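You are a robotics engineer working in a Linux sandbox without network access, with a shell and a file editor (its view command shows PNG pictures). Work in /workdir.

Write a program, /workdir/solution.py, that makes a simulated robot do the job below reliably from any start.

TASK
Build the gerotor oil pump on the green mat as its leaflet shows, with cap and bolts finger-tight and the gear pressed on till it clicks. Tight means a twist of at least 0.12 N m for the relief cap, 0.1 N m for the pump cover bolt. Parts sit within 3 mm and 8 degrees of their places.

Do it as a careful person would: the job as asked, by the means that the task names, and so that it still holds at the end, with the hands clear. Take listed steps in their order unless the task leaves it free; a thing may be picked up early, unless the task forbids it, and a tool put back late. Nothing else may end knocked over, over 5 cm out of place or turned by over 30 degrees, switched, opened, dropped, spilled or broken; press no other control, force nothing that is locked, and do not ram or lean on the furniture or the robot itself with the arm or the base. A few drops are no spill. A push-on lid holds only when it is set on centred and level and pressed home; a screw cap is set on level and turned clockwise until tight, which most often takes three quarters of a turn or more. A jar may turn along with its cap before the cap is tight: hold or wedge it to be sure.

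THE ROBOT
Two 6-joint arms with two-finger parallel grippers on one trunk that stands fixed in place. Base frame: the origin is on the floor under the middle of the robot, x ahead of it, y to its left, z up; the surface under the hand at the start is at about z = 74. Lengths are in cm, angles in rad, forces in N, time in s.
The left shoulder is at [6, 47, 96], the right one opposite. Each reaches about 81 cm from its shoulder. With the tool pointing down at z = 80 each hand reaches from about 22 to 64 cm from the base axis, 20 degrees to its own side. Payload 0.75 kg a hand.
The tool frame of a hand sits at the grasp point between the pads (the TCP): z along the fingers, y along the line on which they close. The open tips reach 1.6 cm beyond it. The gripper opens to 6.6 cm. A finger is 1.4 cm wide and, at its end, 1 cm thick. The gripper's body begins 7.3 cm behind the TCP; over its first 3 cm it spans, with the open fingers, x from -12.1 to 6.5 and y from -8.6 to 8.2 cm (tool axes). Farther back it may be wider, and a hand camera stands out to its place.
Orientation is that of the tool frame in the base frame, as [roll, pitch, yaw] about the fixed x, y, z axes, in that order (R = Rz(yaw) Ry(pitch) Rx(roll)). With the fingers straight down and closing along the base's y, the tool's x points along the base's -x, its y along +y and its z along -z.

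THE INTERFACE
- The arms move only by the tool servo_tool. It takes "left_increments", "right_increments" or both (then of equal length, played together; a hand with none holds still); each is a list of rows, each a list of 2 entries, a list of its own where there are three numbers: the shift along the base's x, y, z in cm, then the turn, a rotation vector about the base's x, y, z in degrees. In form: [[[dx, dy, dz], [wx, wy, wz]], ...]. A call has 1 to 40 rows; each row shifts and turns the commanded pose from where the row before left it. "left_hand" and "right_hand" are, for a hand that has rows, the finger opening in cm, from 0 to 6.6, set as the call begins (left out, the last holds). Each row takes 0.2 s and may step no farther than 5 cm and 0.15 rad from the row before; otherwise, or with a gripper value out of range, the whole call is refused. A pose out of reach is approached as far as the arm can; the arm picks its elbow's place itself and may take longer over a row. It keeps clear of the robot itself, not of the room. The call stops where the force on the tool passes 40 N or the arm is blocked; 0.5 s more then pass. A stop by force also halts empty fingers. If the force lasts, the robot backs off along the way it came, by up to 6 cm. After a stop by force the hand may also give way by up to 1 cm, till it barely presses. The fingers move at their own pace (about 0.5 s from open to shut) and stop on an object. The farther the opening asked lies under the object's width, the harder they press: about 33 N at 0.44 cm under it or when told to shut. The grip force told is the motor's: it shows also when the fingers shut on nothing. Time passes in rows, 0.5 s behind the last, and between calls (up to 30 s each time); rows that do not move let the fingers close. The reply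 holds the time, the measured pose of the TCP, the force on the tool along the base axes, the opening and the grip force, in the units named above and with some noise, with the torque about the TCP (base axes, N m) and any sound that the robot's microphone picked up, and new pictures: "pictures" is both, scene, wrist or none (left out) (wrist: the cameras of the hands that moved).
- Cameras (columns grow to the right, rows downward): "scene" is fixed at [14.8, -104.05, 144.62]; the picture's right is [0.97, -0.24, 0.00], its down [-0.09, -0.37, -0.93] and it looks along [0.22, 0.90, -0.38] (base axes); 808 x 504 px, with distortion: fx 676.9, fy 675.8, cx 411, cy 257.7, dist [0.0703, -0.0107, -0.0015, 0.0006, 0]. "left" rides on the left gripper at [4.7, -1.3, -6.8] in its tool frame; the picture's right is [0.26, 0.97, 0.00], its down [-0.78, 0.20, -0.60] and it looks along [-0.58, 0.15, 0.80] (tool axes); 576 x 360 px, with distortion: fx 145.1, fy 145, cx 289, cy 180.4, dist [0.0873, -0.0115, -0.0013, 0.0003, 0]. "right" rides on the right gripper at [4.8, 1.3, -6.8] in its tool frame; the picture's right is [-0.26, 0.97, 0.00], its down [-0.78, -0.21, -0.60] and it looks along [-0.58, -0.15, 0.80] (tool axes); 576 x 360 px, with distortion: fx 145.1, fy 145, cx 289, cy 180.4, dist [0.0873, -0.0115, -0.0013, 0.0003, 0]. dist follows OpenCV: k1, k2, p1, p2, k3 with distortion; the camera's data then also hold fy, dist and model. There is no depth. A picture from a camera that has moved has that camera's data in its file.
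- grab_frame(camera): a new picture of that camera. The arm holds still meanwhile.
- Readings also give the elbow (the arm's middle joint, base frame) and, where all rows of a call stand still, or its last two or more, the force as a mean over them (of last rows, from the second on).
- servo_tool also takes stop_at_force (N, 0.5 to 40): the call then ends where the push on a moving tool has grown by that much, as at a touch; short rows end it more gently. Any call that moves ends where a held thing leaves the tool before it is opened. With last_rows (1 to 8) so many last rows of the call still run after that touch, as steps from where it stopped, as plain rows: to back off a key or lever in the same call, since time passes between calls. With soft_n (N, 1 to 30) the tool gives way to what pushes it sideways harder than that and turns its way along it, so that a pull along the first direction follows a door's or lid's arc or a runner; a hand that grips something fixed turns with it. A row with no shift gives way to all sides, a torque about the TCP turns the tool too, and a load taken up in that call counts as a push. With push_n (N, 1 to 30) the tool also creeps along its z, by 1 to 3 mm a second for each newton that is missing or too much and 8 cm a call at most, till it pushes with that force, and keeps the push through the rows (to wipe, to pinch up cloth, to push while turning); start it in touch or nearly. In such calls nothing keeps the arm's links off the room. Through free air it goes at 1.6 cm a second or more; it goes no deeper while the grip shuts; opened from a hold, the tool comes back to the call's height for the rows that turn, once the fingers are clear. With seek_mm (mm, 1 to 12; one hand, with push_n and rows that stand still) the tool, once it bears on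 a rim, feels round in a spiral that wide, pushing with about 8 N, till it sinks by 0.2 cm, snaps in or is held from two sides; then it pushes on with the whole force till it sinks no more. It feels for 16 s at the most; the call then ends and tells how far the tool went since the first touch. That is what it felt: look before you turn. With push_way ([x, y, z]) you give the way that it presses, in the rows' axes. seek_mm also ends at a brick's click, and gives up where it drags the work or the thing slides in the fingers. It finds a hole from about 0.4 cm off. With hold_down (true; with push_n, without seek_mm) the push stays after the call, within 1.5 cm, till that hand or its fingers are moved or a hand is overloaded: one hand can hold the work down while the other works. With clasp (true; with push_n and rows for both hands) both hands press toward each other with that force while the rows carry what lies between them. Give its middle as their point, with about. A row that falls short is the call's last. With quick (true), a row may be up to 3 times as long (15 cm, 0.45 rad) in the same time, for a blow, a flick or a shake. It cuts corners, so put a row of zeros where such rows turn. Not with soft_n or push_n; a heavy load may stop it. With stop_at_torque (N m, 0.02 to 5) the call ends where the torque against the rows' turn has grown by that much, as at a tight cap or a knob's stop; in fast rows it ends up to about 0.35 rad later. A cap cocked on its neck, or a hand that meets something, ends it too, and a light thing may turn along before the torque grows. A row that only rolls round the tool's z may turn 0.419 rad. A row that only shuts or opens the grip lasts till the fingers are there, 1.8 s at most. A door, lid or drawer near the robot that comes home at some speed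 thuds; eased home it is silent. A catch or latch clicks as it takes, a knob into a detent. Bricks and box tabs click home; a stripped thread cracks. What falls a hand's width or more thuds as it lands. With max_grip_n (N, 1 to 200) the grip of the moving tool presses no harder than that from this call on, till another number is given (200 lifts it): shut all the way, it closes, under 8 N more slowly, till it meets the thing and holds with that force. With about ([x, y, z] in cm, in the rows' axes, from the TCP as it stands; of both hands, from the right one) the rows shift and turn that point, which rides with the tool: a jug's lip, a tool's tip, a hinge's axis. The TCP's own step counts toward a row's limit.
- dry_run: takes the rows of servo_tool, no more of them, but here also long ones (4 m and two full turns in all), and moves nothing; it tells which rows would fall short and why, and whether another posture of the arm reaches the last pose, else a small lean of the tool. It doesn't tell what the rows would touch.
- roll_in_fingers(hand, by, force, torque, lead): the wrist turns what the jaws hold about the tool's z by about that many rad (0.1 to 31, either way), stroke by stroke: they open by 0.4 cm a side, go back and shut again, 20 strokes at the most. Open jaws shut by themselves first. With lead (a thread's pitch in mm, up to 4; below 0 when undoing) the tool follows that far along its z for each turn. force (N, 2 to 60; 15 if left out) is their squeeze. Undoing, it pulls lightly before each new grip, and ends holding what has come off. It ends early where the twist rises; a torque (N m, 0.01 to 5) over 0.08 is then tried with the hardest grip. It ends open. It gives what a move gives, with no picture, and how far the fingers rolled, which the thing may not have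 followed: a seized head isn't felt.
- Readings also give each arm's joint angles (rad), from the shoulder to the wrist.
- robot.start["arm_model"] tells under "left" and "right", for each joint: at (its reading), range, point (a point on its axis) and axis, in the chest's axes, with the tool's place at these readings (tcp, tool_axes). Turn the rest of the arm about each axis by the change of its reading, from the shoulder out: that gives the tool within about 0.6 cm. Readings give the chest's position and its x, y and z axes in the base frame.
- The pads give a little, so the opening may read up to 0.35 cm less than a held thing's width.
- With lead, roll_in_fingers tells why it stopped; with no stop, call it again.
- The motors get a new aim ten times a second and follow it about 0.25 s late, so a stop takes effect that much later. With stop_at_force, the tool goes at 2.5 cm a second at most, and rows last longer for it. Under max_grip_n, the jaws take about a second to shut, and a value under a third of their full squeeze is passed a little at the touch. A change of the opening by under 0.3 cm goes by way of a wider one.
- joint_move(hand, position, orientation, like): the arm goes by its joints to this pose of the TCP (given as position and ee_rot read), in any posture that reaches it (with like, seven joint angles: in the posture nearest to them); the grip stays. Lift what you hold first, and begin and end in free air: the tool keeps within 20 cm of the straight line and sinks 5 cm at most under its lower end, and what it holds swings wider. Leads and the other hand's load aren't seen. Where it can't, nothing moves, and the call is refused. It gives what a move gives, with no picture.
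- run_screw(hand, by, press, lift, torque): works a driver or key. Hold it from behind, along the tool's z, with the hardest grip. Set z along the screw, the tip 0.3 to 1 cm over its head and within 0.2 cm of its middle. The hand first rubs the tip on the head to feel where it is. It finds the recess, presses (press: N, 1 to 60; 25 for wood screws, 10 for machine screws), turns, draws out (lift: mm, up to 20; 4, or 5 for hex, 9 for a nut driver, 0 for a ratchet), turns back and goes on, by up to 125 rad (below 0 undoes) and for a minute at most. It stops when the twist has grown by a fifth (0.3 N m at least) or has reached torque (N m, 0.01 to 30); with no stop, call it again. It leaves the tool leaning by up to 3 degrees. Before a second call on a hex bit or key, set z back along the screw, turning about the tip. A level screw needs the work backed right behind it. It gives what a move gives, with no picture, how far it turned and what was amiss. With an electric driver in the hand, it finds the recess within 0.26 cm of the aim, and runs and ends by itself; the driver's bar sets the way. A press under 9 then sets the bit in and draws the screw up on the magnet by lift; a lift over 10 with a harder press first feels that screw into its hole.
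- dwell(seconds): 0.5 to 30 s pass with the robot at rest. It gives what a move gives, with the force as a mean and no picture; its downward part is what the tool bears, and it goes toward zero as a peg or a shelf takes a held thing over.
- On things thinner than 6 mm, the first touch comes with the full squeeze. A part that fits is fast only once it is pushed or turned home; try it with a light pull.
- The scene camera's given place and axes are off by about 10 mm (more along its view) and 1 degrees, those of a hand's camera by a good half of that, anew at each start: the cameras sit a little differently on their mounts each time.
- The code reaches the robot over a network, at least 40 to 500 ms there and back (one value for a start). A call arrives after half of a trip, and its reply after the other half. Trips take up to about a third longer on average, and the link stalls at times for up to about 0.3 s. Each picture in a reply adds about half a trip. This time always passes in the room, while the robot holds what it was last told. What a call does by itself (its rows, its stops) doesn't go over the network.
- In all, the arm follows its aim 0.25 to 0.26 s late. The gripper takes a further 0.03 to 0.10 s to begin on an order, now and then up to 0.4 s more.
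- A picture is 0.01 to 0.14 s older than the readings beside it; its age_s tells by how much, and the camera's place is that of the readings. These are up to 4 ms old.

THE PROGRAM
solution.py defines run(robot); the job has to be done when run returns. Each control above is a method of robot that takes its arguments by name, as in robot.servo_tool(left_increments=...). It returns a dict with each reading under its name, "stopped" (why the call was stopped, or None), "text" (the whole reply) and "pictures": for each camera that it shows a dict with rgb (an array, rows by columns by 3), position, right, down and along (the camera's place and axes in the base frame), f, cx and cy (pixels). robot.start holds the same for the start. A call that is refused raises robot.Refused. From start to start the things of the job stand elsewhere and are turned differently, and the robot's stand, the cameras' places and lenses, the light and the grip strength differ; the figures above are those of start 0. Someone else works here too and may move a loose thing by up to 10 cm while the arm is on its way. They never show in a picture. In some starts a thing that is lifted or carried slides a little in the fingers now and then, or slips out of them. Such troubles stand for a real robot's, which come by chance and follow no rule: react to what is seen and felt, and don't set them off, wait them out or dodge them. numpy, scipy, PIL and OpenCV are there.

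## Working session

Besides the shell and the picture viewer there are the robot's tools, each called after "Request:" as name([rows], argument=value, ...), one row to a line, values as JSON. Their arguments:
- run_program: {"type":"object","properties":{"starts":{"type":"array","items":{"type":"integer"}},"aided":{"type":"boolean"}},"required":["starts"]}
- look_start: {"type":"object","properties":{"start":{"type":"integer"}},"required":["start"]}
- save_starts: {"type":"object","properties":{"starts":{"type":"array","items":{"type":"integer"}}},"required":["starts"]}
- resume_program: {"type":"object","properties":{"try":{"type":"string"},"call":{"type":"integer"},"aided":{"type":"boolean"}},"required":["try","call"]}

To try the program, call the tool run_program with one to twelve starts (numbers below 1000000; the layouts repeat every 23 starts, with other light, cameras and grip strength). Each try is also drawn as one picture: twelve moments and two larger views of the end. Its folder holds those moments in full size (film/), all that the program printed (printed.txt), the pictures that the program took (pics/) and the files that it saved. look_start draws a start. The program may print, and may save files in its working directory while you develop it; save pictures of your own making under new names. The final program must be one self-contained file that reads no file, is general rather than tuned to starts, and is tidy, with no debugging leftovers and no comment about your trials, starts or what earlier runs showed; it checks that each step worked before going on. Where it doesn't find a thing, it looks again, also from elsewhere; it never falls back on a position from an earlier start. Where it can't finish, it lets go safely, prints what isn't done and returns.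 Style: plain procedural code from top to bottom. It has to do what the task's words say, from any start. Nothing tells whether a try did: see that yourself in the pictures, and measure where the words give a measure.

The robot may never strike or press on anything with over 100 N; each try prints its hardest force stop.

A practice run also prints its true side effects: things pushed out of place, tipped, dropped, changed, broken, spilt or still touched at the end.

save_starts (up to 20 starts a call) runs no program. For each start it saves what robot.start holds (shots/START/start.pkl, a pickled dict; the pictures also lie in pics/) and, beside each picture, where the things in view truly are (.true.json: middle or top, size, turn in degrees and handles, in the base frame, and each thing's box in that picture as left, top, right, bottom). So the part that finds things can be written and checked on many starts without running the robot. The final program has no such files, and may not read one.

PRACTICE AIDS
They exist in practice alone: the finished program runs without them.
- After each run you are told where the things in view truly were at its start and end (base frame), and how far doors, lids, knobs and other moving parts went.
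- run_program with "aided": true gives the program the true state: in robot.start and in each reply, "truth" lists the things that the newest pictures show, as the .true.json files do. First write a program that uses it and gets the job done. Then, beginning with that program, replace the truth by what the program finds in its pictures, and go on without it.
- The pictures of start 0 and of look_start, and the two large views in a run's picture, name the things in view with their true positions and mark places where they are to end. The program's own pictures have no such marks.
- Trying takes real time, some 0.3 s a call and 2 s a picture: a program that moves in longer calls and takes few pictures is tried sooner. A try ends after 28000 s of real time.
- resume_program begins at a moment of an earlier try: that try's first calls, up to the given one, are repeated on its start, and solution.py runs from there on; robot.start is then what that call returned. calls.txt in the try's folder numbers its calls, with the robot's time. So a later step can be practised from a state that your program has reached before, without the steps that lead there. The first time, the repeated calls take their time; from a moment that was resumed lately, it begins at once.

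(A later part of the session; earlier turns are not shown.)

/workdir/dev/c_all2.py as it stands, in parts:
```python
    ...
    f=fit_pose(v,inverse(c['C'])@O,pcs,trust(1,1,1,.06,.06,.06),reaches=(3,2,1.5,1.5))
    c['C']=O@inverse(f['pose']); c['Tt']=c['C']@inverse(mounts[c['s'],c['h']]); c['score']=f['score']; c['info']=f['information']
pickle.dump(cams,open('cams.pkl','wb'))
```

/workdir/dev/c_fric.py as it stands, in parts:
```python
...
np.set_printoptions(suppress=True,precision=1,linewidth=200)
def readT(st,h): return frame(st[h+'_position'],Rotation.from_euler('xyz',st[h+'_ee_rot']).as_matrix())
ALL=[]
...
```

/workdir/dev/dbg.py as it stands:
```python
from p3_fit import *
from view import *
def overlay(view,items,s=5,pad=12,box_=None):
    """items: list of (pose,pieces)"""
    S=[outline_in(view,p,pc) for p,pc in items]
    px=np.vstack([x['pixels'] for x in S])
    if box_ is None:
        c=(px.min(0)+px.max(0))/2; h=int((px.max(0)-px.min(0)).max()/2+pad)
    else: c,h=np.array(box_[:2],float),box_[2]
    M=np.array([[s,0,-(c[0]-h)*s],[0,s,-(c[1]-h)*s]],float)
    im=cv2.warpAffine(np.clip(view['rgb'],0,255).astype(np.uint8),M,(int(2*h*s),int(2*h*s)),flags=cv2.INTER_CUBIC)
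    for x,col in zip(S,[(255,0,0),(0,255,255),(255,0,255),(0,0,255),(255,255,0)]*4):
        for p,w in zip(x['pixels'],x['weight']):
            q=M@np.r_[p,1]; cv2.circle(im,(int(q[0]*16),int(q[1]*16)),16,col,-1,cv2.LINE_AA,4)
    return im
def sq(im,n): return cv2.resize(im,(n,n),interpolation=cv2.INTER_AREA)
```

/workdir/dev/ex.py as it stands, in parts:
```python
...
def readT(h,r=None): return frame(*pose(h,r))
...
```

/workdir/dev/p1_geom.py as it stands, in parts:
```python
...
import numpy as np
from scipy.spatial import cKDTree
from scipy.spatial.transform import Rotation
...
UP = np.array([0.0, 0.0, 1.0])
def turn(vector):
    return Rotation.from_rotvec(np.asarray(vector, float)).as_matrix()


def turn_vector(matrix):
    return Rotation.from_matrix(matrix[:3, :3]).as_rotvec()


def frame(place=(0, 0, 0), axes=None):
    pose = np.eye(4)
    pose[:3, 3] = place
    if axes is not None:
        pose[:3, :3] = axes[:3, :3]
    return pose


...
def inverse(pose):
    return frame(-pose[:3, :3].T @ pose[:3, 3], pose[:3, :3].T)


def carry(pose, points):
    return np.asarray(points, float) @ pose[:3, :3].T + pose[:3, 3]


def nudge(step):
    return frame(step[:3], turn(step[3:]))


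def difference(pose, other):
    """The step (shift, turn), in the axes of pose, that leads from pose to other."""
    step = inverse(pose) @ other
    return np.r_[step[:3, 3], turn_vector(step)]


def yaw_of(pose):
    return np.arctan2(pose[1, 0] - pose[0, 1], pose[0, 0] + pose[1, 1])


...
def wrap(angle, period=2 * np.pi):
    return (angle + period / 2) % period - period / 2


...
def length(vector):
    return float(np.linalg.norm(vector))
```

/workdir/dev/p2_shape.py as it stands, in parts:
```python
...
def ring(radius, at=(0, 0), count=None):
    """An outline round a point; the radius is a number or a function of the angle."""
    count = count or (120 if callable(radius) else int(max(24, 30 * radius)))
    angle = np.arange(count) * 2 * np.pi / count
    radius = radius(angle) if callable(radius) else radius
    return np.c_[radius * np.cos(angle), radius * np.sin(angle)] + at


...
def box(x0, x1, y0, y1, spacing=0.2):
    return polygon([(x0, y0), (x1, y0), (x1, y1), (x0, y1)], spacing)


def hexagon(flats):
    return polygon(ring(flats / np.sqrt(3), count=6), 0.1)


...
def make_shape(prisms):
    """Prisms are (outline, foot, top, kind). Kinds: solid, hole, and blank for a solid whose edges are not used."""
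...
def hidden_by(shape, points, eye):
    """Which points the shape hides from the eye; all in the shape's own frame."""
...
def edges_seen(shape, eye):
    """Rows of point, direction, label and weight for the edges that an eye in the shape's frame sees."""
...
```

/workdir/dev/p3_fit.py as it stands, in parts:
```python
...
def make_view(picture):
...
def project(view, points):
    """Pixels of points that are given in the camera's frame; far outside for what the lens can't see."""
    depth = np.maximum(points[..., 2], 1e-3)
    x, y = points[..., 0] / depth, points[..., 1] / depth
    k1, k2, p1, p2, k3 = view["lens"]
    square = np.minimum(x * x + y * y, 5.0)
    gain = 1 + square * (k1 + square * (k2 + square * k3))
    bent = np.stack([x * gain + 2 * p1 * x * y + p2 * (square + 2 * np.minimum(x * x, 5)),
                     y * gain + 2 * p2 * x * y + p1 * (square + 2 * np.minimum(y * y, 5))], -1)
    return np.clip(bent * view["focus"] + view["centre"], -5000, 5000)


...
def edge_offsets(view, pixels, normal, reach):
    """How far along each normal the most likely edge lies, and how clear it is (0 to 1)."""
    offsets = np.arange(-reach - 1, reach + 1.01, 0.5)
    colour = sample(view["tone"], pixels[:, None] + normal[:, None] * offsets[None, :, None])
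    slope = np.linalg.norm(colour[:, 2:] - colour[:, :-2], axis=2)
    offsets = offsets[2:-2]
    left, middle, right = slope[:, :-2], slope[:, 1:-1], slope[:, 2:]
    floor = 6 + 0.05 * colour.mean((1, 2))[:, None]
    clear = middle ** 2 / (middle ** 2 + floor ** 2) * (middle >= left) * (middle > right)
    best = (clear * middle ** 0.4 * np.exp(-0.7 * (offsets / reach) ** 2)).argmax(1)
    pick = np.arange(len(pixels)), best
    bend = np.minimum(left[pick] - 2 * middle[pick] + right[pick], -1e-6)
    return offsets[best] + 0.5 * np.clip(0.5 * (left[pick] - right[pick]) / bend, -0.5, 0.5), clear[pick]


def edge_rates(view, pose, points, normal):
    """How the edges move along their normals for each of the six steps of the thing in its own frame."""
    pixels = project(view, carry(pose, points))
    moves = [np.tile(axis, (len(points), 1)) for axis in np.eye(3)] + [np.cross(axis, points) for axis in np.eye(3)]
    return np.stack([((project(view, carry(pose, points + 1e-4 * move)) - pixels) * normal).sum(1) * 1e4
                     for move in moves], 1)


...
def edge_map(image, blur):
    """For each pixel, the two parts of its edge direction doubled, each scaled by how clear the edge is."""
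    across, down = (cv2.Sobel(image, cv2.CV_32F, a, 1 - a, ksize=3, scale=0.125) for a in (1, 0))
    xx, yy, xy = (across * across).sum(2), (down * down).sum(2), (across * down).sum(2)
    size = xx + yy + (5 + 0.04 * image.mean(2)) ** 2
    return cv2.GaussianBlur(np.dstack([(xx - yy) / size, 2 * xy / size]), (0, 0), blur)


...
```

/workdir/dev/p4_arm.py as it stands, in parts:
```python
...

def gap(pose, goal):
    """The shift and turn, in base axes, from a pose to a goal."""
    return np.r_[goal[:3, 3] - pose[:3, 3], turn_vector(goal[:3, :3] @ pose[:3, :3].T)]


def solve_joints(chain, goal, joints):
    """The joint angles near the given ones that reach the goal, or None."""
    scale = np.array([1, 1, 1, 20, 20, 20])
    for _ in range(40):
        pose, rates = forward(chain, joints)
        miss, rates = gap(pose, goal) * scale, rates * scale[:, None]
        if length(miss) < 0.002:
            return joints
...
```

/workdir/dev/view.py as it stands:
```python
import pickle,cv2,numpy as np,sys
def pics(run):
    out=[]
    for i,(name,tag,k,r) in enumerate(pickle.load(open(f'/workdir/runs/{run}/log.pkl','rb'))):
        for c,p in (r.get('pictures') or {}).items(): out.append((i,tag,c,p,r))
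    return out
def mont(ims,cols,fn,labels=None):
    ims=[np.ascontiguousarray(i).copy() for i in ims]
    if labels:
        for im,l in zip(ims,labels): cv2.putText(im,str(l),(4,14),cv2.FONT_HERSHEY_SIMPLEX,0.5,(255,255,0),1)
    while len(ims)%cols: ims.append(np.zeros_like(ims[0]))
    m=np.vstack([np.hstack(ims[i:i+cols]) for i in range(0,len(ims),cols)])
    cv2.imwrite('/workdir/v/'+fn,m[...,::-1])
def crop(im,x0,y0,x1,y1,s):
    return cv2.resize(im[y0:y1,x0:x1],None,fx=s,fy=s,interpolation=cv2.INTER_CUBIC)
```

View /workdir/v/a.png

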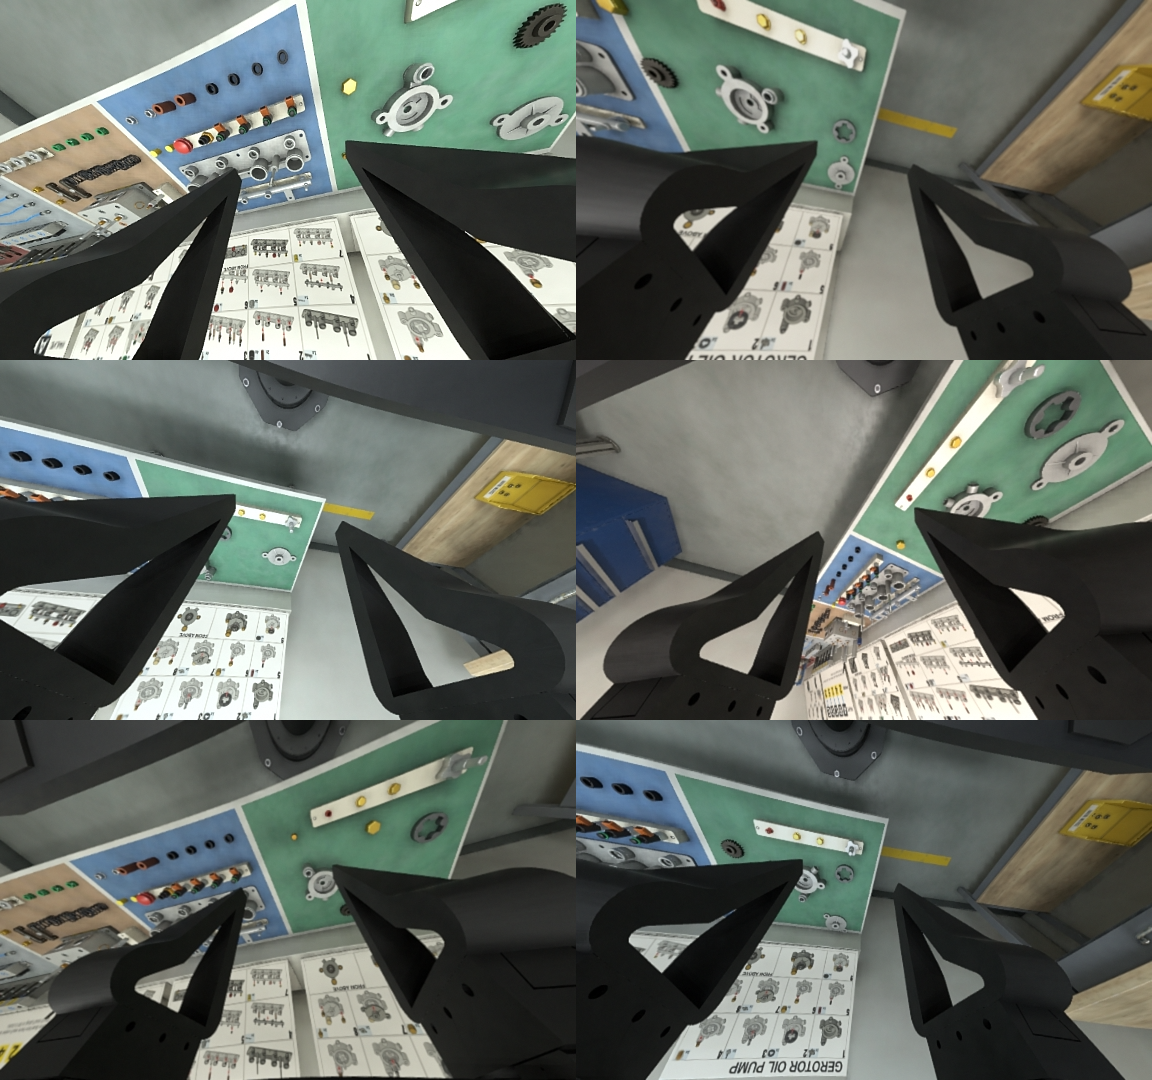

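```bash
cd /workdir && python3 -c "
import json,glob
seen=set()
for f in sorted(glob.glob('shots/*/pics/*.true.json'))[:12]:
    d=json.load(open(f)); d=d if isinstance(d,list) else d.get('things',d)
    for t in d:
        if t['name'] not in seen and any(k in t['name'] for k in ('pump','rotor','relief','drive gear')): seen.add(t['name']); print({k:v for k,v in t.items() if k!='box'})
"; cd dev; python3 -c "
from view import *
P=[p for p in pics('005_start2') if p[1]=='finger']
print([(p[2],p[4][p[2]+'_gripper_width']) for p in P])
mont([p[3]['rgb'] for p in P if p[2]=='left'][:4],2,'a.png')"
```

```text
{'name': 'pump body', 'centre': [50.9, -5.9, 76.0], 'size': [12.0, 12.2, 4.1], 'yaw': 86.0, 'tilt': 0, 'foot_top_z': [74.0, 78.1]}
{'name': 'outer rotor', 'centre': [65.4, -5.4, 74.7], 'size': [5.5, 5.6, 1.4], 'yaw': 160.0, 'tilt': 0, 'foot_top_z': [74.0, 75.4]}
{'name': 'inner rotor with shaft', 'centre': [37.5, 15.1, 78.2], 'size': [3.6, 3.6, 6.6], 'yaw': -65.0, 'tilt': 0, 'foot_top_z': [74.9, 81.5]}
{'name': 'pump cover', 'centre': [62.2, 15.3, 75.0], 'size': [12.0, 8.0, 2.0], 'yaw': -110.0, 'tilt': 0, 'foot_top_z': [74.0, 76.0]}
{'name': 'brass relief plunger', 'centre': [58.8, -18.2, 74.8], 'size': [1.2, 1.2, 1.6], 'yaw': 1.0, 'tilt': 0, 'foot_top_z': [74.0, 75.6]}
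{'name': 'red relief spring', 'centre': [37.5, -4.5, 76.1], 'size': [1.1, 1.1, 2.4], 'yaw': -90.0, 'tilt': 0, 'foot_top_z': [74.9, 77.3]}
{'name': 'pump cover bolt', 'centre': [37.5, 7.0, 75.8], 'size': [1.7, 1.7, 2.6], 'yaw': -90.0, 'tilt': 0, 'foot_top_z': [74.5, 77.1]}
{'name': 'relief cap', 'centre': [44.1, -16.2, 74.9], 'size': [2.2, 2.5, 1.9], 'yaw': 18.0, 'tilt': 0, 'foot_top_z': [74.0, 75.9]}
{'name': 'drive gear', 'centre': [46.5, 9.9, 74.9], 'size': [4.6, 4.6, 1.8], 'yaw': -49.0, 'tilt': 0, 'foot_top_z': [74.0, 75.8]}
[('left', 5.38), ('left', 4.19), ('left', 2.2), ('left', 1.09), ('left', 0.2), ('right', 5.39), ('right', 4.21), ('right', 2.19), ('right', 1.08), ('right', 0.22)]
```

View /workdir/v/a.png

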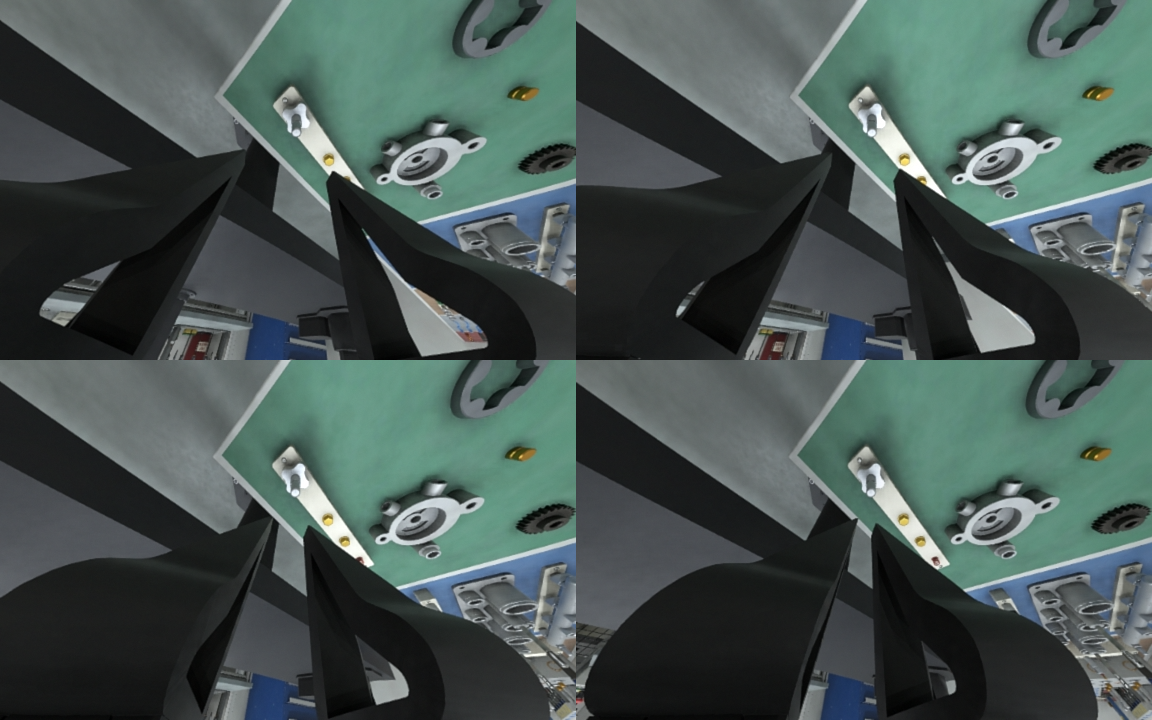

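```bash
cd /workdir/dev && cat > t1.py <<'E'
from dbg import *
from ex import *
ims=[]
for s,h in ((0,'right'),(1,'right'),(21,'right'),(4,'left'),(15,'left'),(3,'right')):
    st=pickle.load(open(f'../shots/{s}/start.pkl','rb')); v=make_view(st['pictures']['scene']); T=readT(h,st); C=inverse(v['told'])@T
    c=project(v,carry(C,np.array([[-2,0,-7.]])))[0]; hh=16*v['focus'][0]/C[2,3]; sc=230/hh
    M=np.array([[sc,0,-(c[0]-hh)*sc],[0,sc,-(c[1]-hh)*sc]])
    im=cv2.warpAffine((255*(v['rgb']/255)**.55).astype(np.uint8),M,(460,460),flags=cv2.INTER_CUBIC)
    def P(p): return tuple((M@np.r_[project(v,carry(C,np.array([p],float)))[0],1]).astype(int))
    cs=[(-12.1,-8.6,-7.3),(6.5,-8.6,-7.3),(6.5,8.2,-7.3),(-12.1,8.2,-7.3)]
    for a,b in zip(cs,cs[1:]+cs[:1]): cv2.line(im,P(a),P(b),(255,0,0),1)
    cv2.circle(im,P((0,0,0)),3,(0,255,0),-1); cv2.circle(im,P((4.75,0,-6.75)),3,(0,255,255),-1)
    ims.append(im)
mont(ims,3,'a.png')
E
python3 t1.py; cd ..; python3 -c "
import json,glob
for s in (0,2,10,14):
  seen={}
  for f in sorted(glob.glob(f'shots/{s}/pics/*.true.json')):
    d=json.load(open(f)); d=d if isinstance(d,list) else d.get('things',d)
    for t in d: seen[(t['name'],tuple(t['centre']))]=t
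  print('==',s)
  for t in seen.values():
    if s==0 and t['centre'][1]>-45 and t['centre'][1]<-20 or 'leaflet' in t['name']: print(t['name'],t['centre'],t['size'],t['yaw'],t['tilt'],t['foot_top_z'])
"
```

```text
== 0
fuel injector [42.8, -27.2, 78.3] [1.7, 3.2, 7.6] -90.0 0 [74.5, 82.1]
fuel injector [42.8, -32.2, 78.3] [1.7, 3.2, 7.6] -90.0 0 [74.5, 82.1]
fuel injector [42.8, -37.2, 78.3] [1.7, 3.2, 7.6] -90.0 0 [74.5, 82.1]
injector grommet [36.0, -26.8, 74.7] [1.8, 1.7, 1.5] -90.0 0 [74.0, 75.5]
fuel injector [42.8, -42.2, 78.3] [1.7, 3.2, 7.6] -90.0 0 [74.5, 82.1]
injector grommet [36.0, -31.8, 74.7] [1.8, 1.7, 1.5] -90.0 0 [74.0, 75.5]
== 2
== 10
== 14
oil pump leaflet [73.0, 30.2, 95.3] [42.0, 19.3, 26.5] -44.0 0 [82.0, 108.5]
```

View /workdir/v/a.png

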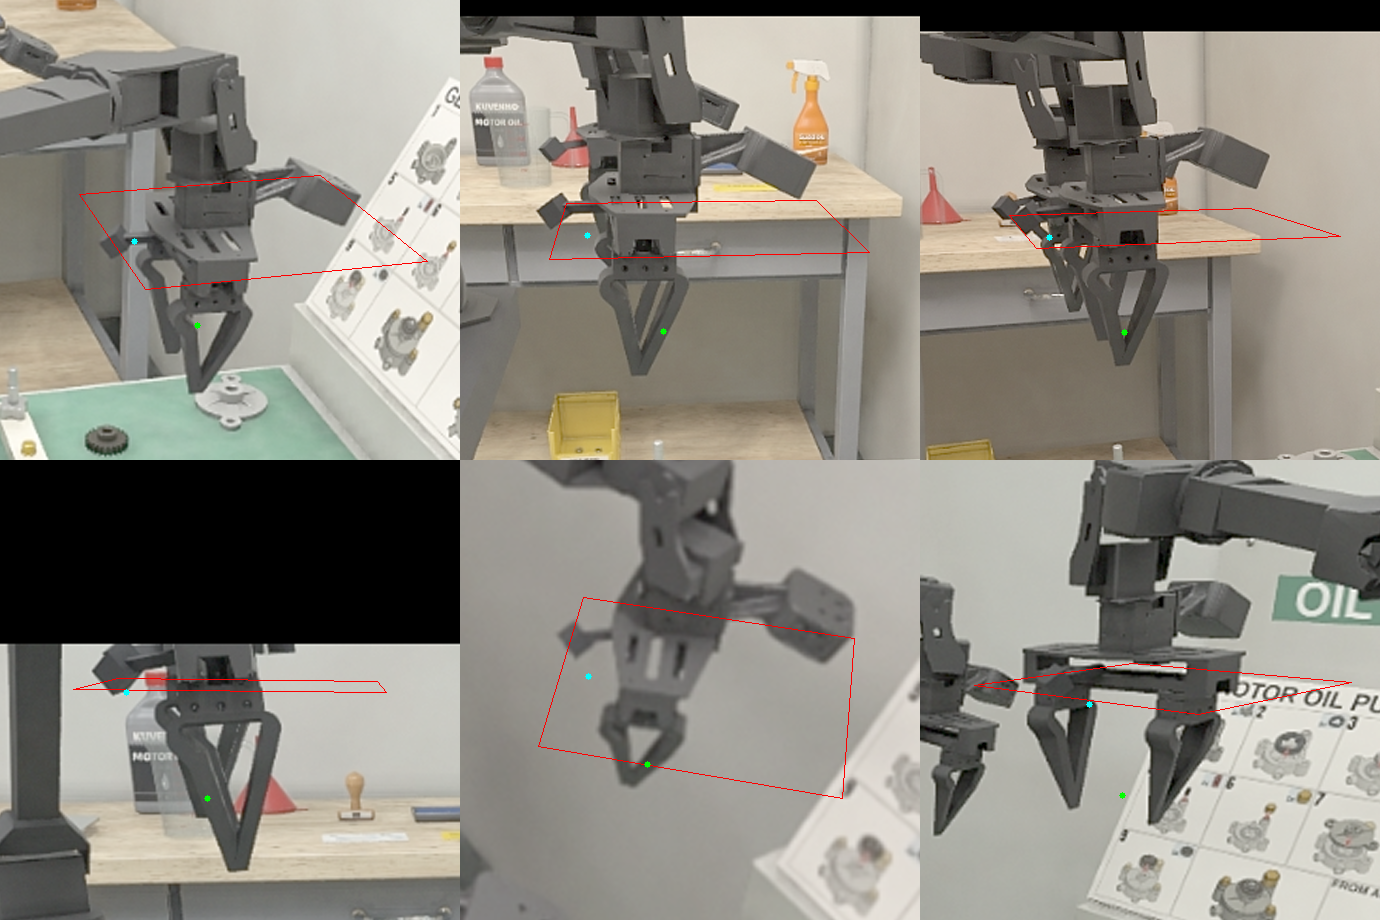

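```bash
cd /workdir && mkdir -p old && cp -r dev old/dev_explore
mkdir -p src && cd src && cp ../dev/p1_geom.py s1_geom.py && python3 - <<'E'
s=open('s1_geom.py').read()
s=s.replace("from scipy.spatial import cKDTree","from scipy.spatial import ConvexHull, cKDTree")
s=s.replace('''def yaw_of''','''def gap(pose, goal):
    """The shift and turn, in base axes, from a pose to a goal."""
    return np.r_[goal[:3, 3] - pose[:3, 3], turn_vector(goal[:3, :3] @ pose[:3, :3].T)]


def passed_on(pose):
    """The step of a pose, in its own axes, for each step of the frame that it is given in."""
    back = pose[:3, :3].T
    return np.block([[back, back @ np.cross(np.eye(3), pose[:3, 3]).T], [np.zeros((3, 3)), back]])


def yaw_of''')
open('s1_geom.py','w').write(s)
s=open('../dev/p2_shape.py').read().split('\n',1)[1]
open('s2_shape.py','w').write(s)
E
cat > s3_parts.py <<'E'
# ---------------------------------------------------------------- the kit and the gripper

MAT = 74.0
BODY_TOP, POCKET_FLOOR, ECCENTRIC = 2.72, 1.32, 0.29
TOWER, TOWER_TOP, NECK_TOP = (0.0, 5.83), 3.15, 4.1
EAR, PLATE, BOSS_TOP, SHAFT_TOP, RACK_TOP = 4.9, 0.62, 2.0, 5.5, 2.0


def outer_teeth(angle):
    angle = wrap(angle, 2 * np.pi / 5)
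    chord = 0.82 ** 2 - (2.36 * np.sin(angle)) ** 2
    return np.minimum(2.2, np.where(chord > 0, 2.36 * np.cos(angle) - np.sqrt(np.abs(chord)), 9))


def ears(radius, foot, top, kind):
    return [(ring(radius, (side * EAR, 0), 36), foot, top, kind) for side in (-1, 1)]


def port(angle):
    return box(3.5, 5.5, -0.8, 0.8) @ turn(UP * angle)[:2, :2].T, 0.3, 1.9, "blank"


SHAPES = {kind: make_shape(prisms) for kind, prisms in {
    "body": [(ring(4.0), 0, BODY_TOP, "solid"), *ears(1.12, 0, BODY_TOP, "solid"),
             (box(-4.6, 4.6, -0.8, 0.8), 0, BODY_TOP, "blank"), (box(-0.7, 0.7, 3.5, 5.5), 0, 1.8, "blank"),
             port(-np.pi / 3), port(-2 * np.pi / 3),
             (ring(1.3, TOWER), 0, TOWER_TOP, "solid"), (ring(0.91, TOWER, 36), TOWER_TOP, NECK_TOP, "solid"),
             (ring(0.675, TOWER, 30), 1, NECK_TOP, "hole"),
             (ring(2.865, (ECCENTRIC, 0)), POCKET_FLOOR, BODY_TOP, "hole"),
             (ring(0.635, count=30), -0.1, POCKET_FLOOR, "hole"), *ears(0.45, 0.5, BODY_TOP, "hole")],
    "outer rotor": [(ring(2.75), 0, 1.4, "solid"), (ring(outer_teeth), -0.1, 1.4, "hole")],
    "inner rotor": [(ring(0.6), -1.1, 0, "solid"), (ring(lambda a: 1.5 + 0.31 * np.cos(4 * a), count=80), 0, 1.38, "solid"),
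                    (ring(0.6), 1.38, 3.6, "solid"), (ring(0.49), 3.6, SHAFT_TOP, "solid")],
    "plunger": [(ring(0.59), 0, 1.55, "solid")],
    "spring": [(ring(0.55), 0, 2.35, "solid")],
    "cap": [(hexagon(2.17), 0, 1.9, "solid")],
    "cover": [(ring(3.99), 0, PLATE, "solid"), *ears(1.12, 0, PLATE, "solid"),
              (box(-4.6, 4.6, -0.7, 0.7), 0, PLATE, "blank"), (ring(1.38), PLATE, BOSS_TOP, "solid"),
              (ring(0.66), -0.1, BOSS_TOP, "hole"), *ears(0.46, -0.1, PLATE, "hole")],
    "bolt": [(ring(0.4), -1.5, 0, "solid"), (ring(0.85, count=30), 0, 0.18, "solid"), (hexagon(1.3), 0.18, 1.1, "solid")],
    "gear": [(ring(lambda a: 2.14 + 0.17 * np.clip(1.3 * np.cos(24 * a), -1, 1), count=192), 0, 0.95, "solid"),
             (ring(1.09), 0.95, 1.77, "solid"), (ring(0.57), -0.1, 1.77, "hole")],
    "rack": [(box(-2.85, 23.0, -1.6, 1.6, 0.3), 0, RACK_TOP, "solid")],
}.items()}
THINGS = ["body", "cover", "outer rotor", "gear", "rack", "cap", "inner rotor", "bolt 1", "bolt 2", "plunger", "spring"]

TIP = np.array([0.19, 0.0, 1.67])
# Cuts through a finger in the tool's frame: z, x from and to, y from and to (outward from the opening).
FINGER = [(1.67, -0.3, 0.67, 0.0, 0.22), (-1.33, -1.36, 1.29, 0.15, 1.48), (-4.2, -2.4, 1.9, 0.2, 4.2)]
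FINGER_EDGES = [((0.48, 0.0, 1.67), (-0.1, 0.0, 1.67)), ((-0.371, 0.02, 1.46), (-1.567, 0.341, -1.93)),
                ((0.716, 0.305, 1.46), (1.166, 1.23, -0.73))]


def shape_of(name):
    return SHAPES[name.rstrip(" 12")]


def finger_solids(opening):
    """The corners of four convex pieces that make up the two fingers."""
    return [np.array([(x, side * (opening / 2 + y), z) for z, x0, x1, y0, y1 in cuts for x in (x0, x1) for y in (y0, y1)])
            for side in (-1, 1) for cuts in zip(FINGER, FINGER[1:])]


def finger_outline(opening):
    """The fingers' edges against the background, as a shape without a body, and the way out at each point."""
    edges, outward = [], []
    for side in (-1, 1):
        for label, (ends, way) in enumerate(zip(FINGER_EDGES, ((0, 0, 1), (0, -1, 0), (0, 1, 0)))):
            a, b = (np.array(ends) + (0, opening / 2, 0)) * (1, side, 1)
            points = np.linspace(a, b, int(length(b - a) / 0.1))
            edges.append(np.c_[points, np.tile([*(b - a) / length(b - a), label + 5 * side, 1.0], (len(points), 1))])
            outward.append(np.tile(np.multiply(way, (1, side, 1)), (len(points), 1)))
    return {"edges": np.vstack(edges)}, np.vstack(outward)


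def gripper_boxes(opening):
    """Boxes (x, y and z, each from and to) round the gripper in the tool's frame."""
    fingers = [(-x, x, opening / 2, opening / 2 + y, z0, z1)
               for x, y, z0, z1 in ((0.8, 0.9, 0.3, 1.67), (1.35, 1.5, -1.4, 0.3), (2.0, 2.6, -3.5, -1.4), (2.5, 3.6, -7.3, -3.5))]
    return np.array(fingers + [(x0, x1, -y1, -y0, z0, z1) for x0, x1, y0, y1, z0, z1 in fingers]
                    + [(-2.8, 2.8, -8.7, 8.7, -11, -7.2), (2.8, 7.0, -2.8, 2.8, -9.5, -6.5),
                       (-12.3, -2.8, -3, 3, -16, -9.5), (-3.2, 3.2, -3.5, 3.5, -22, -11)]).reshape(-1, 3, 2)
E
cat > s4_fit.py <<'E'
# ---------------------------------------------------------------- pictures and edge fitting


def make_view(picture):
    axes = np.array([picture["right"], picture["down"], picture["along"]], float).T
    return {"tone": cv2.GaussianBlur(np.asarray(picture["rgb"], np.float32), (0, 0), 0.5),
            "told": frame(picture["position"], turn(turn_vector(axes))),
            "focus": np.array([picture["f"], picture.get("fy", picture["f"])]),
            "centre": np.array([picture["cx"], picture["cy"]]),
            "lens": np.asarray(picture.get("dist", np.zeros(5)), float), "fingers": []}


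def project(view, points):
    """Pixels of points that are given in the camera's frame; far outside for what the lens can't see."""
    depth = np.maximum(points[..., 2], 1e-3)
    x, y = points[..., 0] / depth, points[..., 1] / depth
    k1, k2, p1, p2, k3 = view["lens"]
    square = np.minimum(x * x + y * y, 5.0)
    gain = 1 + square * (k1 + square * (k2 + square * k3))
    bent = np.stack([x * gain + 2 * p1 * x * y + p2 * (square + 2 * np.minimum(x * x, 5)),
                     y * gain + 2 * p2 * x * y + p1 * (square + 2 * np.minimum(y * y, 5))], -1)
    return np.clip(bent * view["focus"] + view["centre"], -5000, 5000)


def sample(image, pixels, mode=cv2.INTER_CUBIC):
    flat = pixels.reshape(-1, 2).astype(np.float32)
    count = len(flat)
    flat = np.vstack([flat, np.zeros((256 - count % 256, 2), np.float32)]).reshape(-1, 256, 2)
    values = cv2.remap(image, flat, None, mode, borderMode=cv2.BORDER_REPLICATE)
    return values.reshape(-1, *image.shape[2:])[:count].reshape(*pixels.shape[:-1], *image.shape[2:])


def in_sight(view, points, pixels):
    """Which points of the camera's frame lie within the picture and not behind a finger."""
    rows, columns = view["tone"].shape[:2]
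    seen = (pixels > 3).all(-1) & (pixels[..., 0] < columns - 4) & (pixels[..., 1] < rows - 4)
    for planes in view["fingers"]:
        slope = points @ planes[:, :3].T + 1e-9
        cut = (0.1 - planes[:, 3]) / slope
        seen &= np.where(slope < 0, cut, 0).max(-1) > np.minimum(np.where(slope > 0, cut, 1).min(-1), 1)
    return seen


def outline_in(view, pose, shape, screens=()):
    """The edges that the view shows of a shape at a pose in the camera's frame.
    Screens are other shapes, each with its pose in the camera's frame, that may hide them."""
    edges = edges_seen(shape, inverse(pose)[:3, 3]) if "walls" in shape else shape["edges"]
    for screen, place in screens:
        back = inverse(place)
        edges = edges[~hidden_by(screen, carry(back @ pose, edges[:, :3]), back[:3, 3])]
    points = carry(pose, edges[:, :3])
    pixels = project(view, points)
    along = project(view, carry(pose, edges[:, :3] + 0.02 * edges[:, 3:6])) - pixels
    stretch = np.linalg.norm(along, axis=1)
    keep = in_sight(view, points, pixels) & (stretch > 0.2 * np.median(np.r_[stretch, 1e-3]))
    edges, pixels, along = edges[keep], pixels[keep], along[keep] / stretch[keep, None]
    normal = np.c_[along[:, 1], -along[:, 0]]
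    weight = edges[:, 7].copy()
    if len(edges) > 1:
        a, b = cKDTree(pixels).query_pairs(2.6, output_type="ndarray").T
        same = edges[a, 6] == edges[b, 6]
        weight /= np.maximum(1, (1 + np.bincount(np.r_[a[same], b[same]], minlength=len(edges))) / 3.5)
        apart = np.abs(((pixels[a] - pixels[b]) * normal[a]).sum(1))
        crowded = ~same & (np.abs((normal[a] * normal[b]).sum(1)) > 0.8) & (apart > 0.35)
        weight[np.unique(np.r_[a[crowded], b[crowded]])] *= 0.2
    return {"points": edges[:, :3], "pixels": pixels, "normal": normal, "weight": weight}


def edge_offsets(view, pixels, normal, reach):
    """How far along each normal the most likely edge lies, and how clear it is (0 to 1)."""
    offsets = np.arange(-reach - 1, reach + 1.01, 0.5)
    colour = sample(view["tone"], pixels[:, None] + normal[:, None] * offsets[None, :, None])
    slope = np.linalg.norm(colour[:, 2:] - colour[:, :-2], axis=2)
    offsets = offsets[2:-2]
    left, middle, right = slope[:, :-2], slope[:, 1:-1], slope[:, 2:]
    floor = 6 + 0.05 * colour.mean((1, 2))[:, None]
    clear = middle ** 2 / (middle ** 2 + floor ** 2) * (middle >= left) * (middle > right)
    best = (clear * middle ** 0.4 * np.exp(-0.7 * (offsets / reach) ** 2)).argmax(1)
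    pick = np.arange(len(pixels)), best
    bend = np.minimum(left[pick] - 2 * middle[pick] + right[pick], -1e-6)
    return offsets[best] + 0.5 * np.clip(0.5 * (left[pick] - right[pick]) / bend, -0.5, 0.5), clear[pick]


def edge_rates(view, pose, points, normal):
    """How the edges move along their normals for each of the six steps of the thing in its own frame."""
    pixels = project(view, carry(pose, points))
    moves = [np.tile(axis, (len(points), 1)) for axis in np.eye(3)] + [np.cross(axis, points) for axis in np.eye(3)]
    return np.stack([((project(view, carry(pose, points + 1e-4 * move)) - pixels) * normal).sum(1) * 1e4
                     for move in moves], 1)


def fit_pose(view, pose, shape, stiffness, prior, screens=(), reaches=(3, 2.5, 2, 1.5, 1.5)):
    """Fits a shape's pose in the camera to the picture's edges; the stiffness ties it to the prior pose.
    Neighbouring edge points err alike, so a long outline counts for less than its number of points."""
    fit = {"pose": pose, "score": 0.0, "count": 0.0}
    for reach in reaches:
        seen = outline_in(view, pose, shape, screens)
        count = float(seen["weight"].sum())
        if count < 3:
            return dict(fit, score=0.0)
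        offset, clear = edge_offsets(view, seen["pixels"], seen["normal"], reach)
        rates = edge_rates(view, pose, seen["points"], seen["normal"])
        away, step = difference(prior, pose), np.zeros(6)
        worth = seen["weight"] * clear * 12 / np.sqrt(count + 9)
        for softness in (reach, reach / 2, reach / 4, reach / 4):
            weight = worth / (1 + ((offset - rates @ step) / softness) ** 2)
            information = rates.T @ (rates * weight[:, None])
            step = np.linalg.solve(information + stiffness, rates.T @ (weight * offset) - stiffness @ away)
        pose = pose @ nudge(step)
        match = clear * np.exp(-0.5 * ((offset - rates @ step) / 0.6) ** 2)
        fit = {"pose": pose, "score": float(np.average(match, weights=seen["weight"])), "count": count,
               "information": information, "strain": float((away + step) @ stiffness @ (away + step))}
    return fit


def edge_map(image, blur):
    """For each pixel, the two parts of its edge direction doubled, each scaled by how clear the edge is."""
    across, down = (cv2.Sobel(image, cv2.CV_32F, a, 1 - a, ksize=3, scale=0.125) for a in (1, 0))
    xx, yy, xy = (across * across).sum(2), (down * down).sum(2), (across * down).sum(2)
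    size = xx + yy + (5 + 0.04 * image.mean(2)) ** 2
    return cv2.GaussianBlur(np.dstack([(xx - yy) / size, 2 * xy / size]), (0, 0), blur)


def doubled(normal):
    return np.c_[normal[:, 0] ** 2 - normal[:, 1] ** 2, 2 * normal[:, 0] * normal[:, 1]]


def best_shifts(view, seen, reach, count):
    """The shifts in pixels, within the reach, that lay an outline best on the picture's edges."""
    if "edges" not in view:
        view["edges"] = edge_map(view["tone"], 0.9)
    padded = np.pad(view["edges"], ((reach, reach), (reach, reach), (0, 0)))
    total = np.zeros((2 * reach + 1, 2 * reach + 1), np.float32)
    ways = (doubled(seen["normal"]) * seen["weight"][:, None]).astype(np.float32)
    for (column, row), way in zip(np.rint(seen["pixels"]).astype(int), ways):
        total += padded[row:row + 2 * reach + 1, column:column + 2 * reach + 1] @ way
    rows, columns = np.nonzero(total == cv2.dilate(total, np.ones((5, 5), np.uint8)))
    return [np.array([columns[i], rows[i]]) - reach for i in np.argsort(-total[rows, columns])[:count]]


def search_pose(view, prior, shape, spread, screens=()):
    """The best fit of a shape that is expected at a pose in the camera, give or take a covariance."""
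    stiffness = np.linalg.inv(spread)
    seen = outline_in(view, prior, shape, screens)
    if seen["weight"].sum() < 3:
        return {"pose": prior, "score": 0.0, "count": 0.0}
    axes = np.repeat(np.eye(2), len(seen["points"]), axis=0)
    rates = edge_rates(view, prior, np.vstack([seen["points"]] * 2), axes)
    weighted = rates * np.tile(seen["weight"], 2)[:, None] / seen["weight"].sum()
    reach = int(np.clip(3 * np.sqrt(((rates @ spread) * weighted).sum() / 2), 2, 45))
    fits = []
    for shift in best_shifts(view, seen, reach, 1 if reach < 4 else 2):
        step = np.linalg.solve(weighted.T @ rates + stiffness / 5, weighted.T @ (axes @ shift))
        fits.append(fit_pose(view, prior @ nudge(step), shape, stiffness, prior, screens))
    return max(fits, key=lambda fit: fit["score"] - 0.004 * fit.get("strain", 0))


def find_mount(pictures, told, opening):
    """The camera's true pose on its gripper, from the fingers' outline in pictures with different backgrounds."""
    view = make_view(dict(pictures[0], rgb=np.max([picture["rgb"] for picture in pictures], axis=0)))
    outline, outward = finger_outline(opening)
    light = cv2.GaussianBlur(np.clip(view["tone"].max(2), 45, 95), (0, 0), 1.5)
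    steps = np.stack(np.meshgrid(*(np.arange(-span, span + 0.01, 0.15) for span in (1.5, 1.5, 2.4))), -1).reshape(-1, 1, 3)
    outside, inside = (sample(light, project(view, carry(inverse(told), outline["edges"][::2, :3] + side * outward[::2] - steps)),
                              cv2.INTER_LINEAR).mean(1) for side in (0.15, -0.15))
    start = frame(steps[np.argmax(outside - inside), 0]) @ told
    stiffness = passed_on(start).T @ np.diag(1 / np.square([0.5, 0.5, 0.5, 0.007, 0.007, 0.007])) @ passed_on(start)
    fit = fit_pose(view, inverse(start), outline, stiffness, inverse(start), reaches=(4, 3, 3, 2, 1.5, 1.5))
    return inverse(fit["pose"]), fit["score"]
E
cat > ../build.py <<'E'
import glob,sys
def source(): return '\n\n'.join(open(f).read().strip('\n')+'\n' for f in sorted(glob.glob('/workdir/src/s*.py')))
def write(path='/workdir/dev/sol.py'): open(path,'w').write(source())
if __name__=='__main__':
    write()
    if 'final' in sys.argv: write('/workdir/solution.py')
E
cd .. && python3 build.py && cd dev && cat > t2.py <<'E'
from sol import *
import pickle,time
from view import pics
np.set_printoptions(suppress=True,precision=2)
M=pickle.load(open('mounts.pkl','rb'))
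def readT(st,h): return frame(st[h+'_position'],Rotation.from_euler('xyz',st[h+'_ee_rot']).as_matrix())
for s in range(23):
    st=pickle.load(open(f'../shots/{s}/start.pkl','rb'))
    for h in ('left','right'):
        p=st['pictures'][h]; told=inverse(readT(st,h))@make_view(p)['told']; t=time.time()
        m,sc=find_mount([p],told,st[h+'_gripper_width'])
        tip=carry(M[s,h]@inverse(m),TIP)-TIP
        print(s,h,round(sc,2),m[:3,3]-told[:3,3],'tip diff mm',tip*10,np.degrees(difference(told,m)[3:]),round(time.time()-t,1))
E
python3 t2.py
```

```text
0 left 0.95 [-0.23 -0.04  0.33] tip diff mm [-0.03  0.04  0.11] [-0.05  0.07  0.45] 0.8
0 right 0.94 [-0.27 -0.14  0.65] tip diff mm [0.01 0.   0.01] [ 0.01 -0.02  0.24] 0.6
1 left 0.95 [-0.19  0.09 -0.91] tip diff mm [-0.07  0.02  0.1 ] [-0.16  0.2   0.05] 0.6
1 right 0.9 [0.01 0.12 0.47] tip diff mm [-0.01 -0.06 -0.11] [-0.12  0.15 -0.16] 0.6
2 left 0.93 [0.11 0.03 0.65] tip diff mm [-0.02 -0.05  0.16] [ 0.07 -0.03 -0.17] 0.6
2 right 0.92 [-0.09 -0.56  0.34] tip diff mm [-0.01  0.03  0.07] [-0.14 -0.01  0.15] 0.6
3 left 0.92 [-0.13  0.35 -0.05] tip diff mm [-0.04  0.03  0.07] [-0.08  0.11  0.22] 0.5
3 right 0.94 [-0.41 -0.73  1.26] tip diff mm [  3.46   5.21 -10.9 ] [-0.21 -0.02  0.23] 0.5
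4 left 0.94 [ 0.58  0.08 -0.49] tip diff mm [-0.05  0.02  0.11] [-0.15  0.21  0.3 ] 0.5
4 right 0.9 [-0.06  0.14 -0.64] tip diff mm [-0.02 -0.08 -0.04] [ 0.01  0.14 -0.54] 0.5
5 left 0.92 [ 0.5   0.04 -0.2 ] tip diff mm [ 0.07  0.04 -0.08] [ 0.17  0.1  -0.14] 0.5
5 right 0.92 [ 0.38  0.07 -0.54] tip diff mm [-0.05 -0.02 -0.02] [-0.05  0.02 -0.29] 0.6
6 left 0.9 [ 0.08 -0.01 -0.51] tip diff mm [ 0.    0.06 -0.04] [0.06 0.01 0.31] 0.6
6 right 0.93 [-0.54  0.06 -0.5 ] tip diff mm [ 5.65 -0.62 31.86] [-0.23  0.02  0.14] 0.5
7 left 0.94 [-0.01  0.06 -1.03] tip diff mm [-0.03  0.    0.03] [-0.12  0.03 -0.07] 0.5
7 right 0.94 [-0.24  0.61 -0.66] tip diff mm [-0.03 -0.01 -0.06] [ 0.   -0.14  0.26] 0.6
8 left 0.93 [-0.23  0.3   0.71] tip diff mm [ 0.03  0.   -0.09] [ 0.06  0.08 -0.29] 0.5
8 right 0.93 [0.34 0.37 0.01] tip diff mm [ 0.09 -0.06 -0.08] [ 0.1  -0.12 -0.33] 0.5
9 left 0.92 [ 0.4   0.17 -0.47] tip diff mm [-0.03  0.03  0.03] [0.02 0.09 0.08] 0.6
9 right 0.93 [ 0.26  0.45 -0.57] tip diff mm [-0.04  0.01  0.03] [-0.13  0.06 -0.05] 0.5
10 left 0.94 [-0.43  0.16  0.15] tip diff mm [-0.07  0.02  0.09] [-0.23  0.    0.33] 0.6
10 right 0.96 [-0.05  0.03 -0.73] tip diff mm [-0.04 -0.    0.09] [-0.09 -0.04  0.04] 0.5
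11 left 0.94 [ 0.43  0.79 -0.35] tip diff mm [ 0.07 -0.    0.19] [ 0.18  0.11 -0.43] 0.5
11 right 0.93 [-0.43 -0.51  0.68] tip diff mm [ 0.13  0.06 -0.11] [-0.18 -0.15 -0.32] 0.4
12 left 0.91 [-0.5   0.36  0.27] tip diff mm [-0.07 -0.03  0.15] [-0.03  0.34 -0.44] 0.5
12 right 0.95 [ 0.29  0.28 -0.9 ] tip diff mm [0.01 0.03 0.  ] [0.11 0.09 0.08] 0.5
13 left 0.94 [-0.11 -0.64 -0.29] tip diff mm [-0.02  0.01  0.06] [-0.01 -0.02 -0.06] 0.6
13 right 0.9 [-0.28 -0.29  1.25] tip diff mm [-0.03  0.04  0.08] [ 0.05 -0.13  0.32] 0.5
14 left 0.95 [ 0.11 -0.26  0.05] tip diff mm [0.01 0.02 0.01] [0.17 0.12 0.08] 0.5
14 right 0.95 [ 0.5   0.11 -0.32] tip diff mm [-0.    0.    0.03] [ 0.04 -0.12  0.18] 0.5
15 left 0.93 [-0.13  0.48  0.23] tip diff mm [-0.06  0.01  0.05] [-0.11  0.11  0.05] 0.5
15 right 0.9 [-0.58 -0.34 -0.3 ] tip diff mm [-0.03  0.01  0.01] [0.04 0.13 0.1 ] 0.5
16 left 0.86 [-0.34  0.17 -0.12] tip diff mm [-0.08  0.    0.02] [-0.13  0.18  0.04] 0.6
16 right 0.94 [0.05 0.17 0.47] tip diff mm [-0.   -0.07 -0.03] [ 0.01 -0.01 -0.33] 0.5
17 left 0.95 [ 0.31 -0.33 -0.16] tip diff mm [-0.02 -0.02  0.04] [-0.01  0.02 -0.16] 0.6
17 right 0.94 [-0.25 -0.01  0.63] tip diff mm [ 0.01 -0.04  0.02] [ 0.05 -0.04 -0.29] 0.7
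18 left 0.95 [-0.15 -0.33  0.39] tip diff mm [0.   0.06 0.03] [-0.07 -0.12  0.65] 0.5
18 right 0.95 [ 0.47 -0.01  0.12] tip diff mm [-0.03 -0.02  0.08] [-0.01 -0.06 -0.04] 0.3
19 left 0.92 [-0.65 -0.36 -0.07] tip diff mm [-0.01 -0.01  0.06] [ 0.09  0.24 -0.31] 0.3
19 right 0.88 [ 0.38  0.34 -0.82] tip diff mm [ 0.06  0.   -0.14] [ 0.13 -0.02  0.09] 0.5
20 left 0.92 [ 0.77 -0.07 -1.25] tip diff mm [-0.11  0.01  0.2 ] [-0.14 -0.01  0.15] 0.6
20 right 0.9 [-0.51 -0.24  0.79] tip diff mm [ 0.12  0.01 -0.05] [-0.05 -0.22  0.07] 0.7
21 left 0.9 [-0.52 -0.3   1.09] tip diff mm [-0.08  0.04  0.03] [-0.17  0.06  0.2 ] 0.3
21 right 0.88 [-0.28 -0.32 -0.47] tip diff mm [ 0.01 -0.08 -0.13] [-0.04  0.05 -0.41] 0.3
22 left 0.93 [ 0.49  0.87 -0.77] tip diff mm [-0.02  0.01  0.04] [-0.04  0.08 -0.02] 0.3
22 right 0.94 [-0.66 -0.13  0.1 ] tip diff mm [0.   0.03 0.08] [ 0.23 -0.03  0.47] 0.5
```

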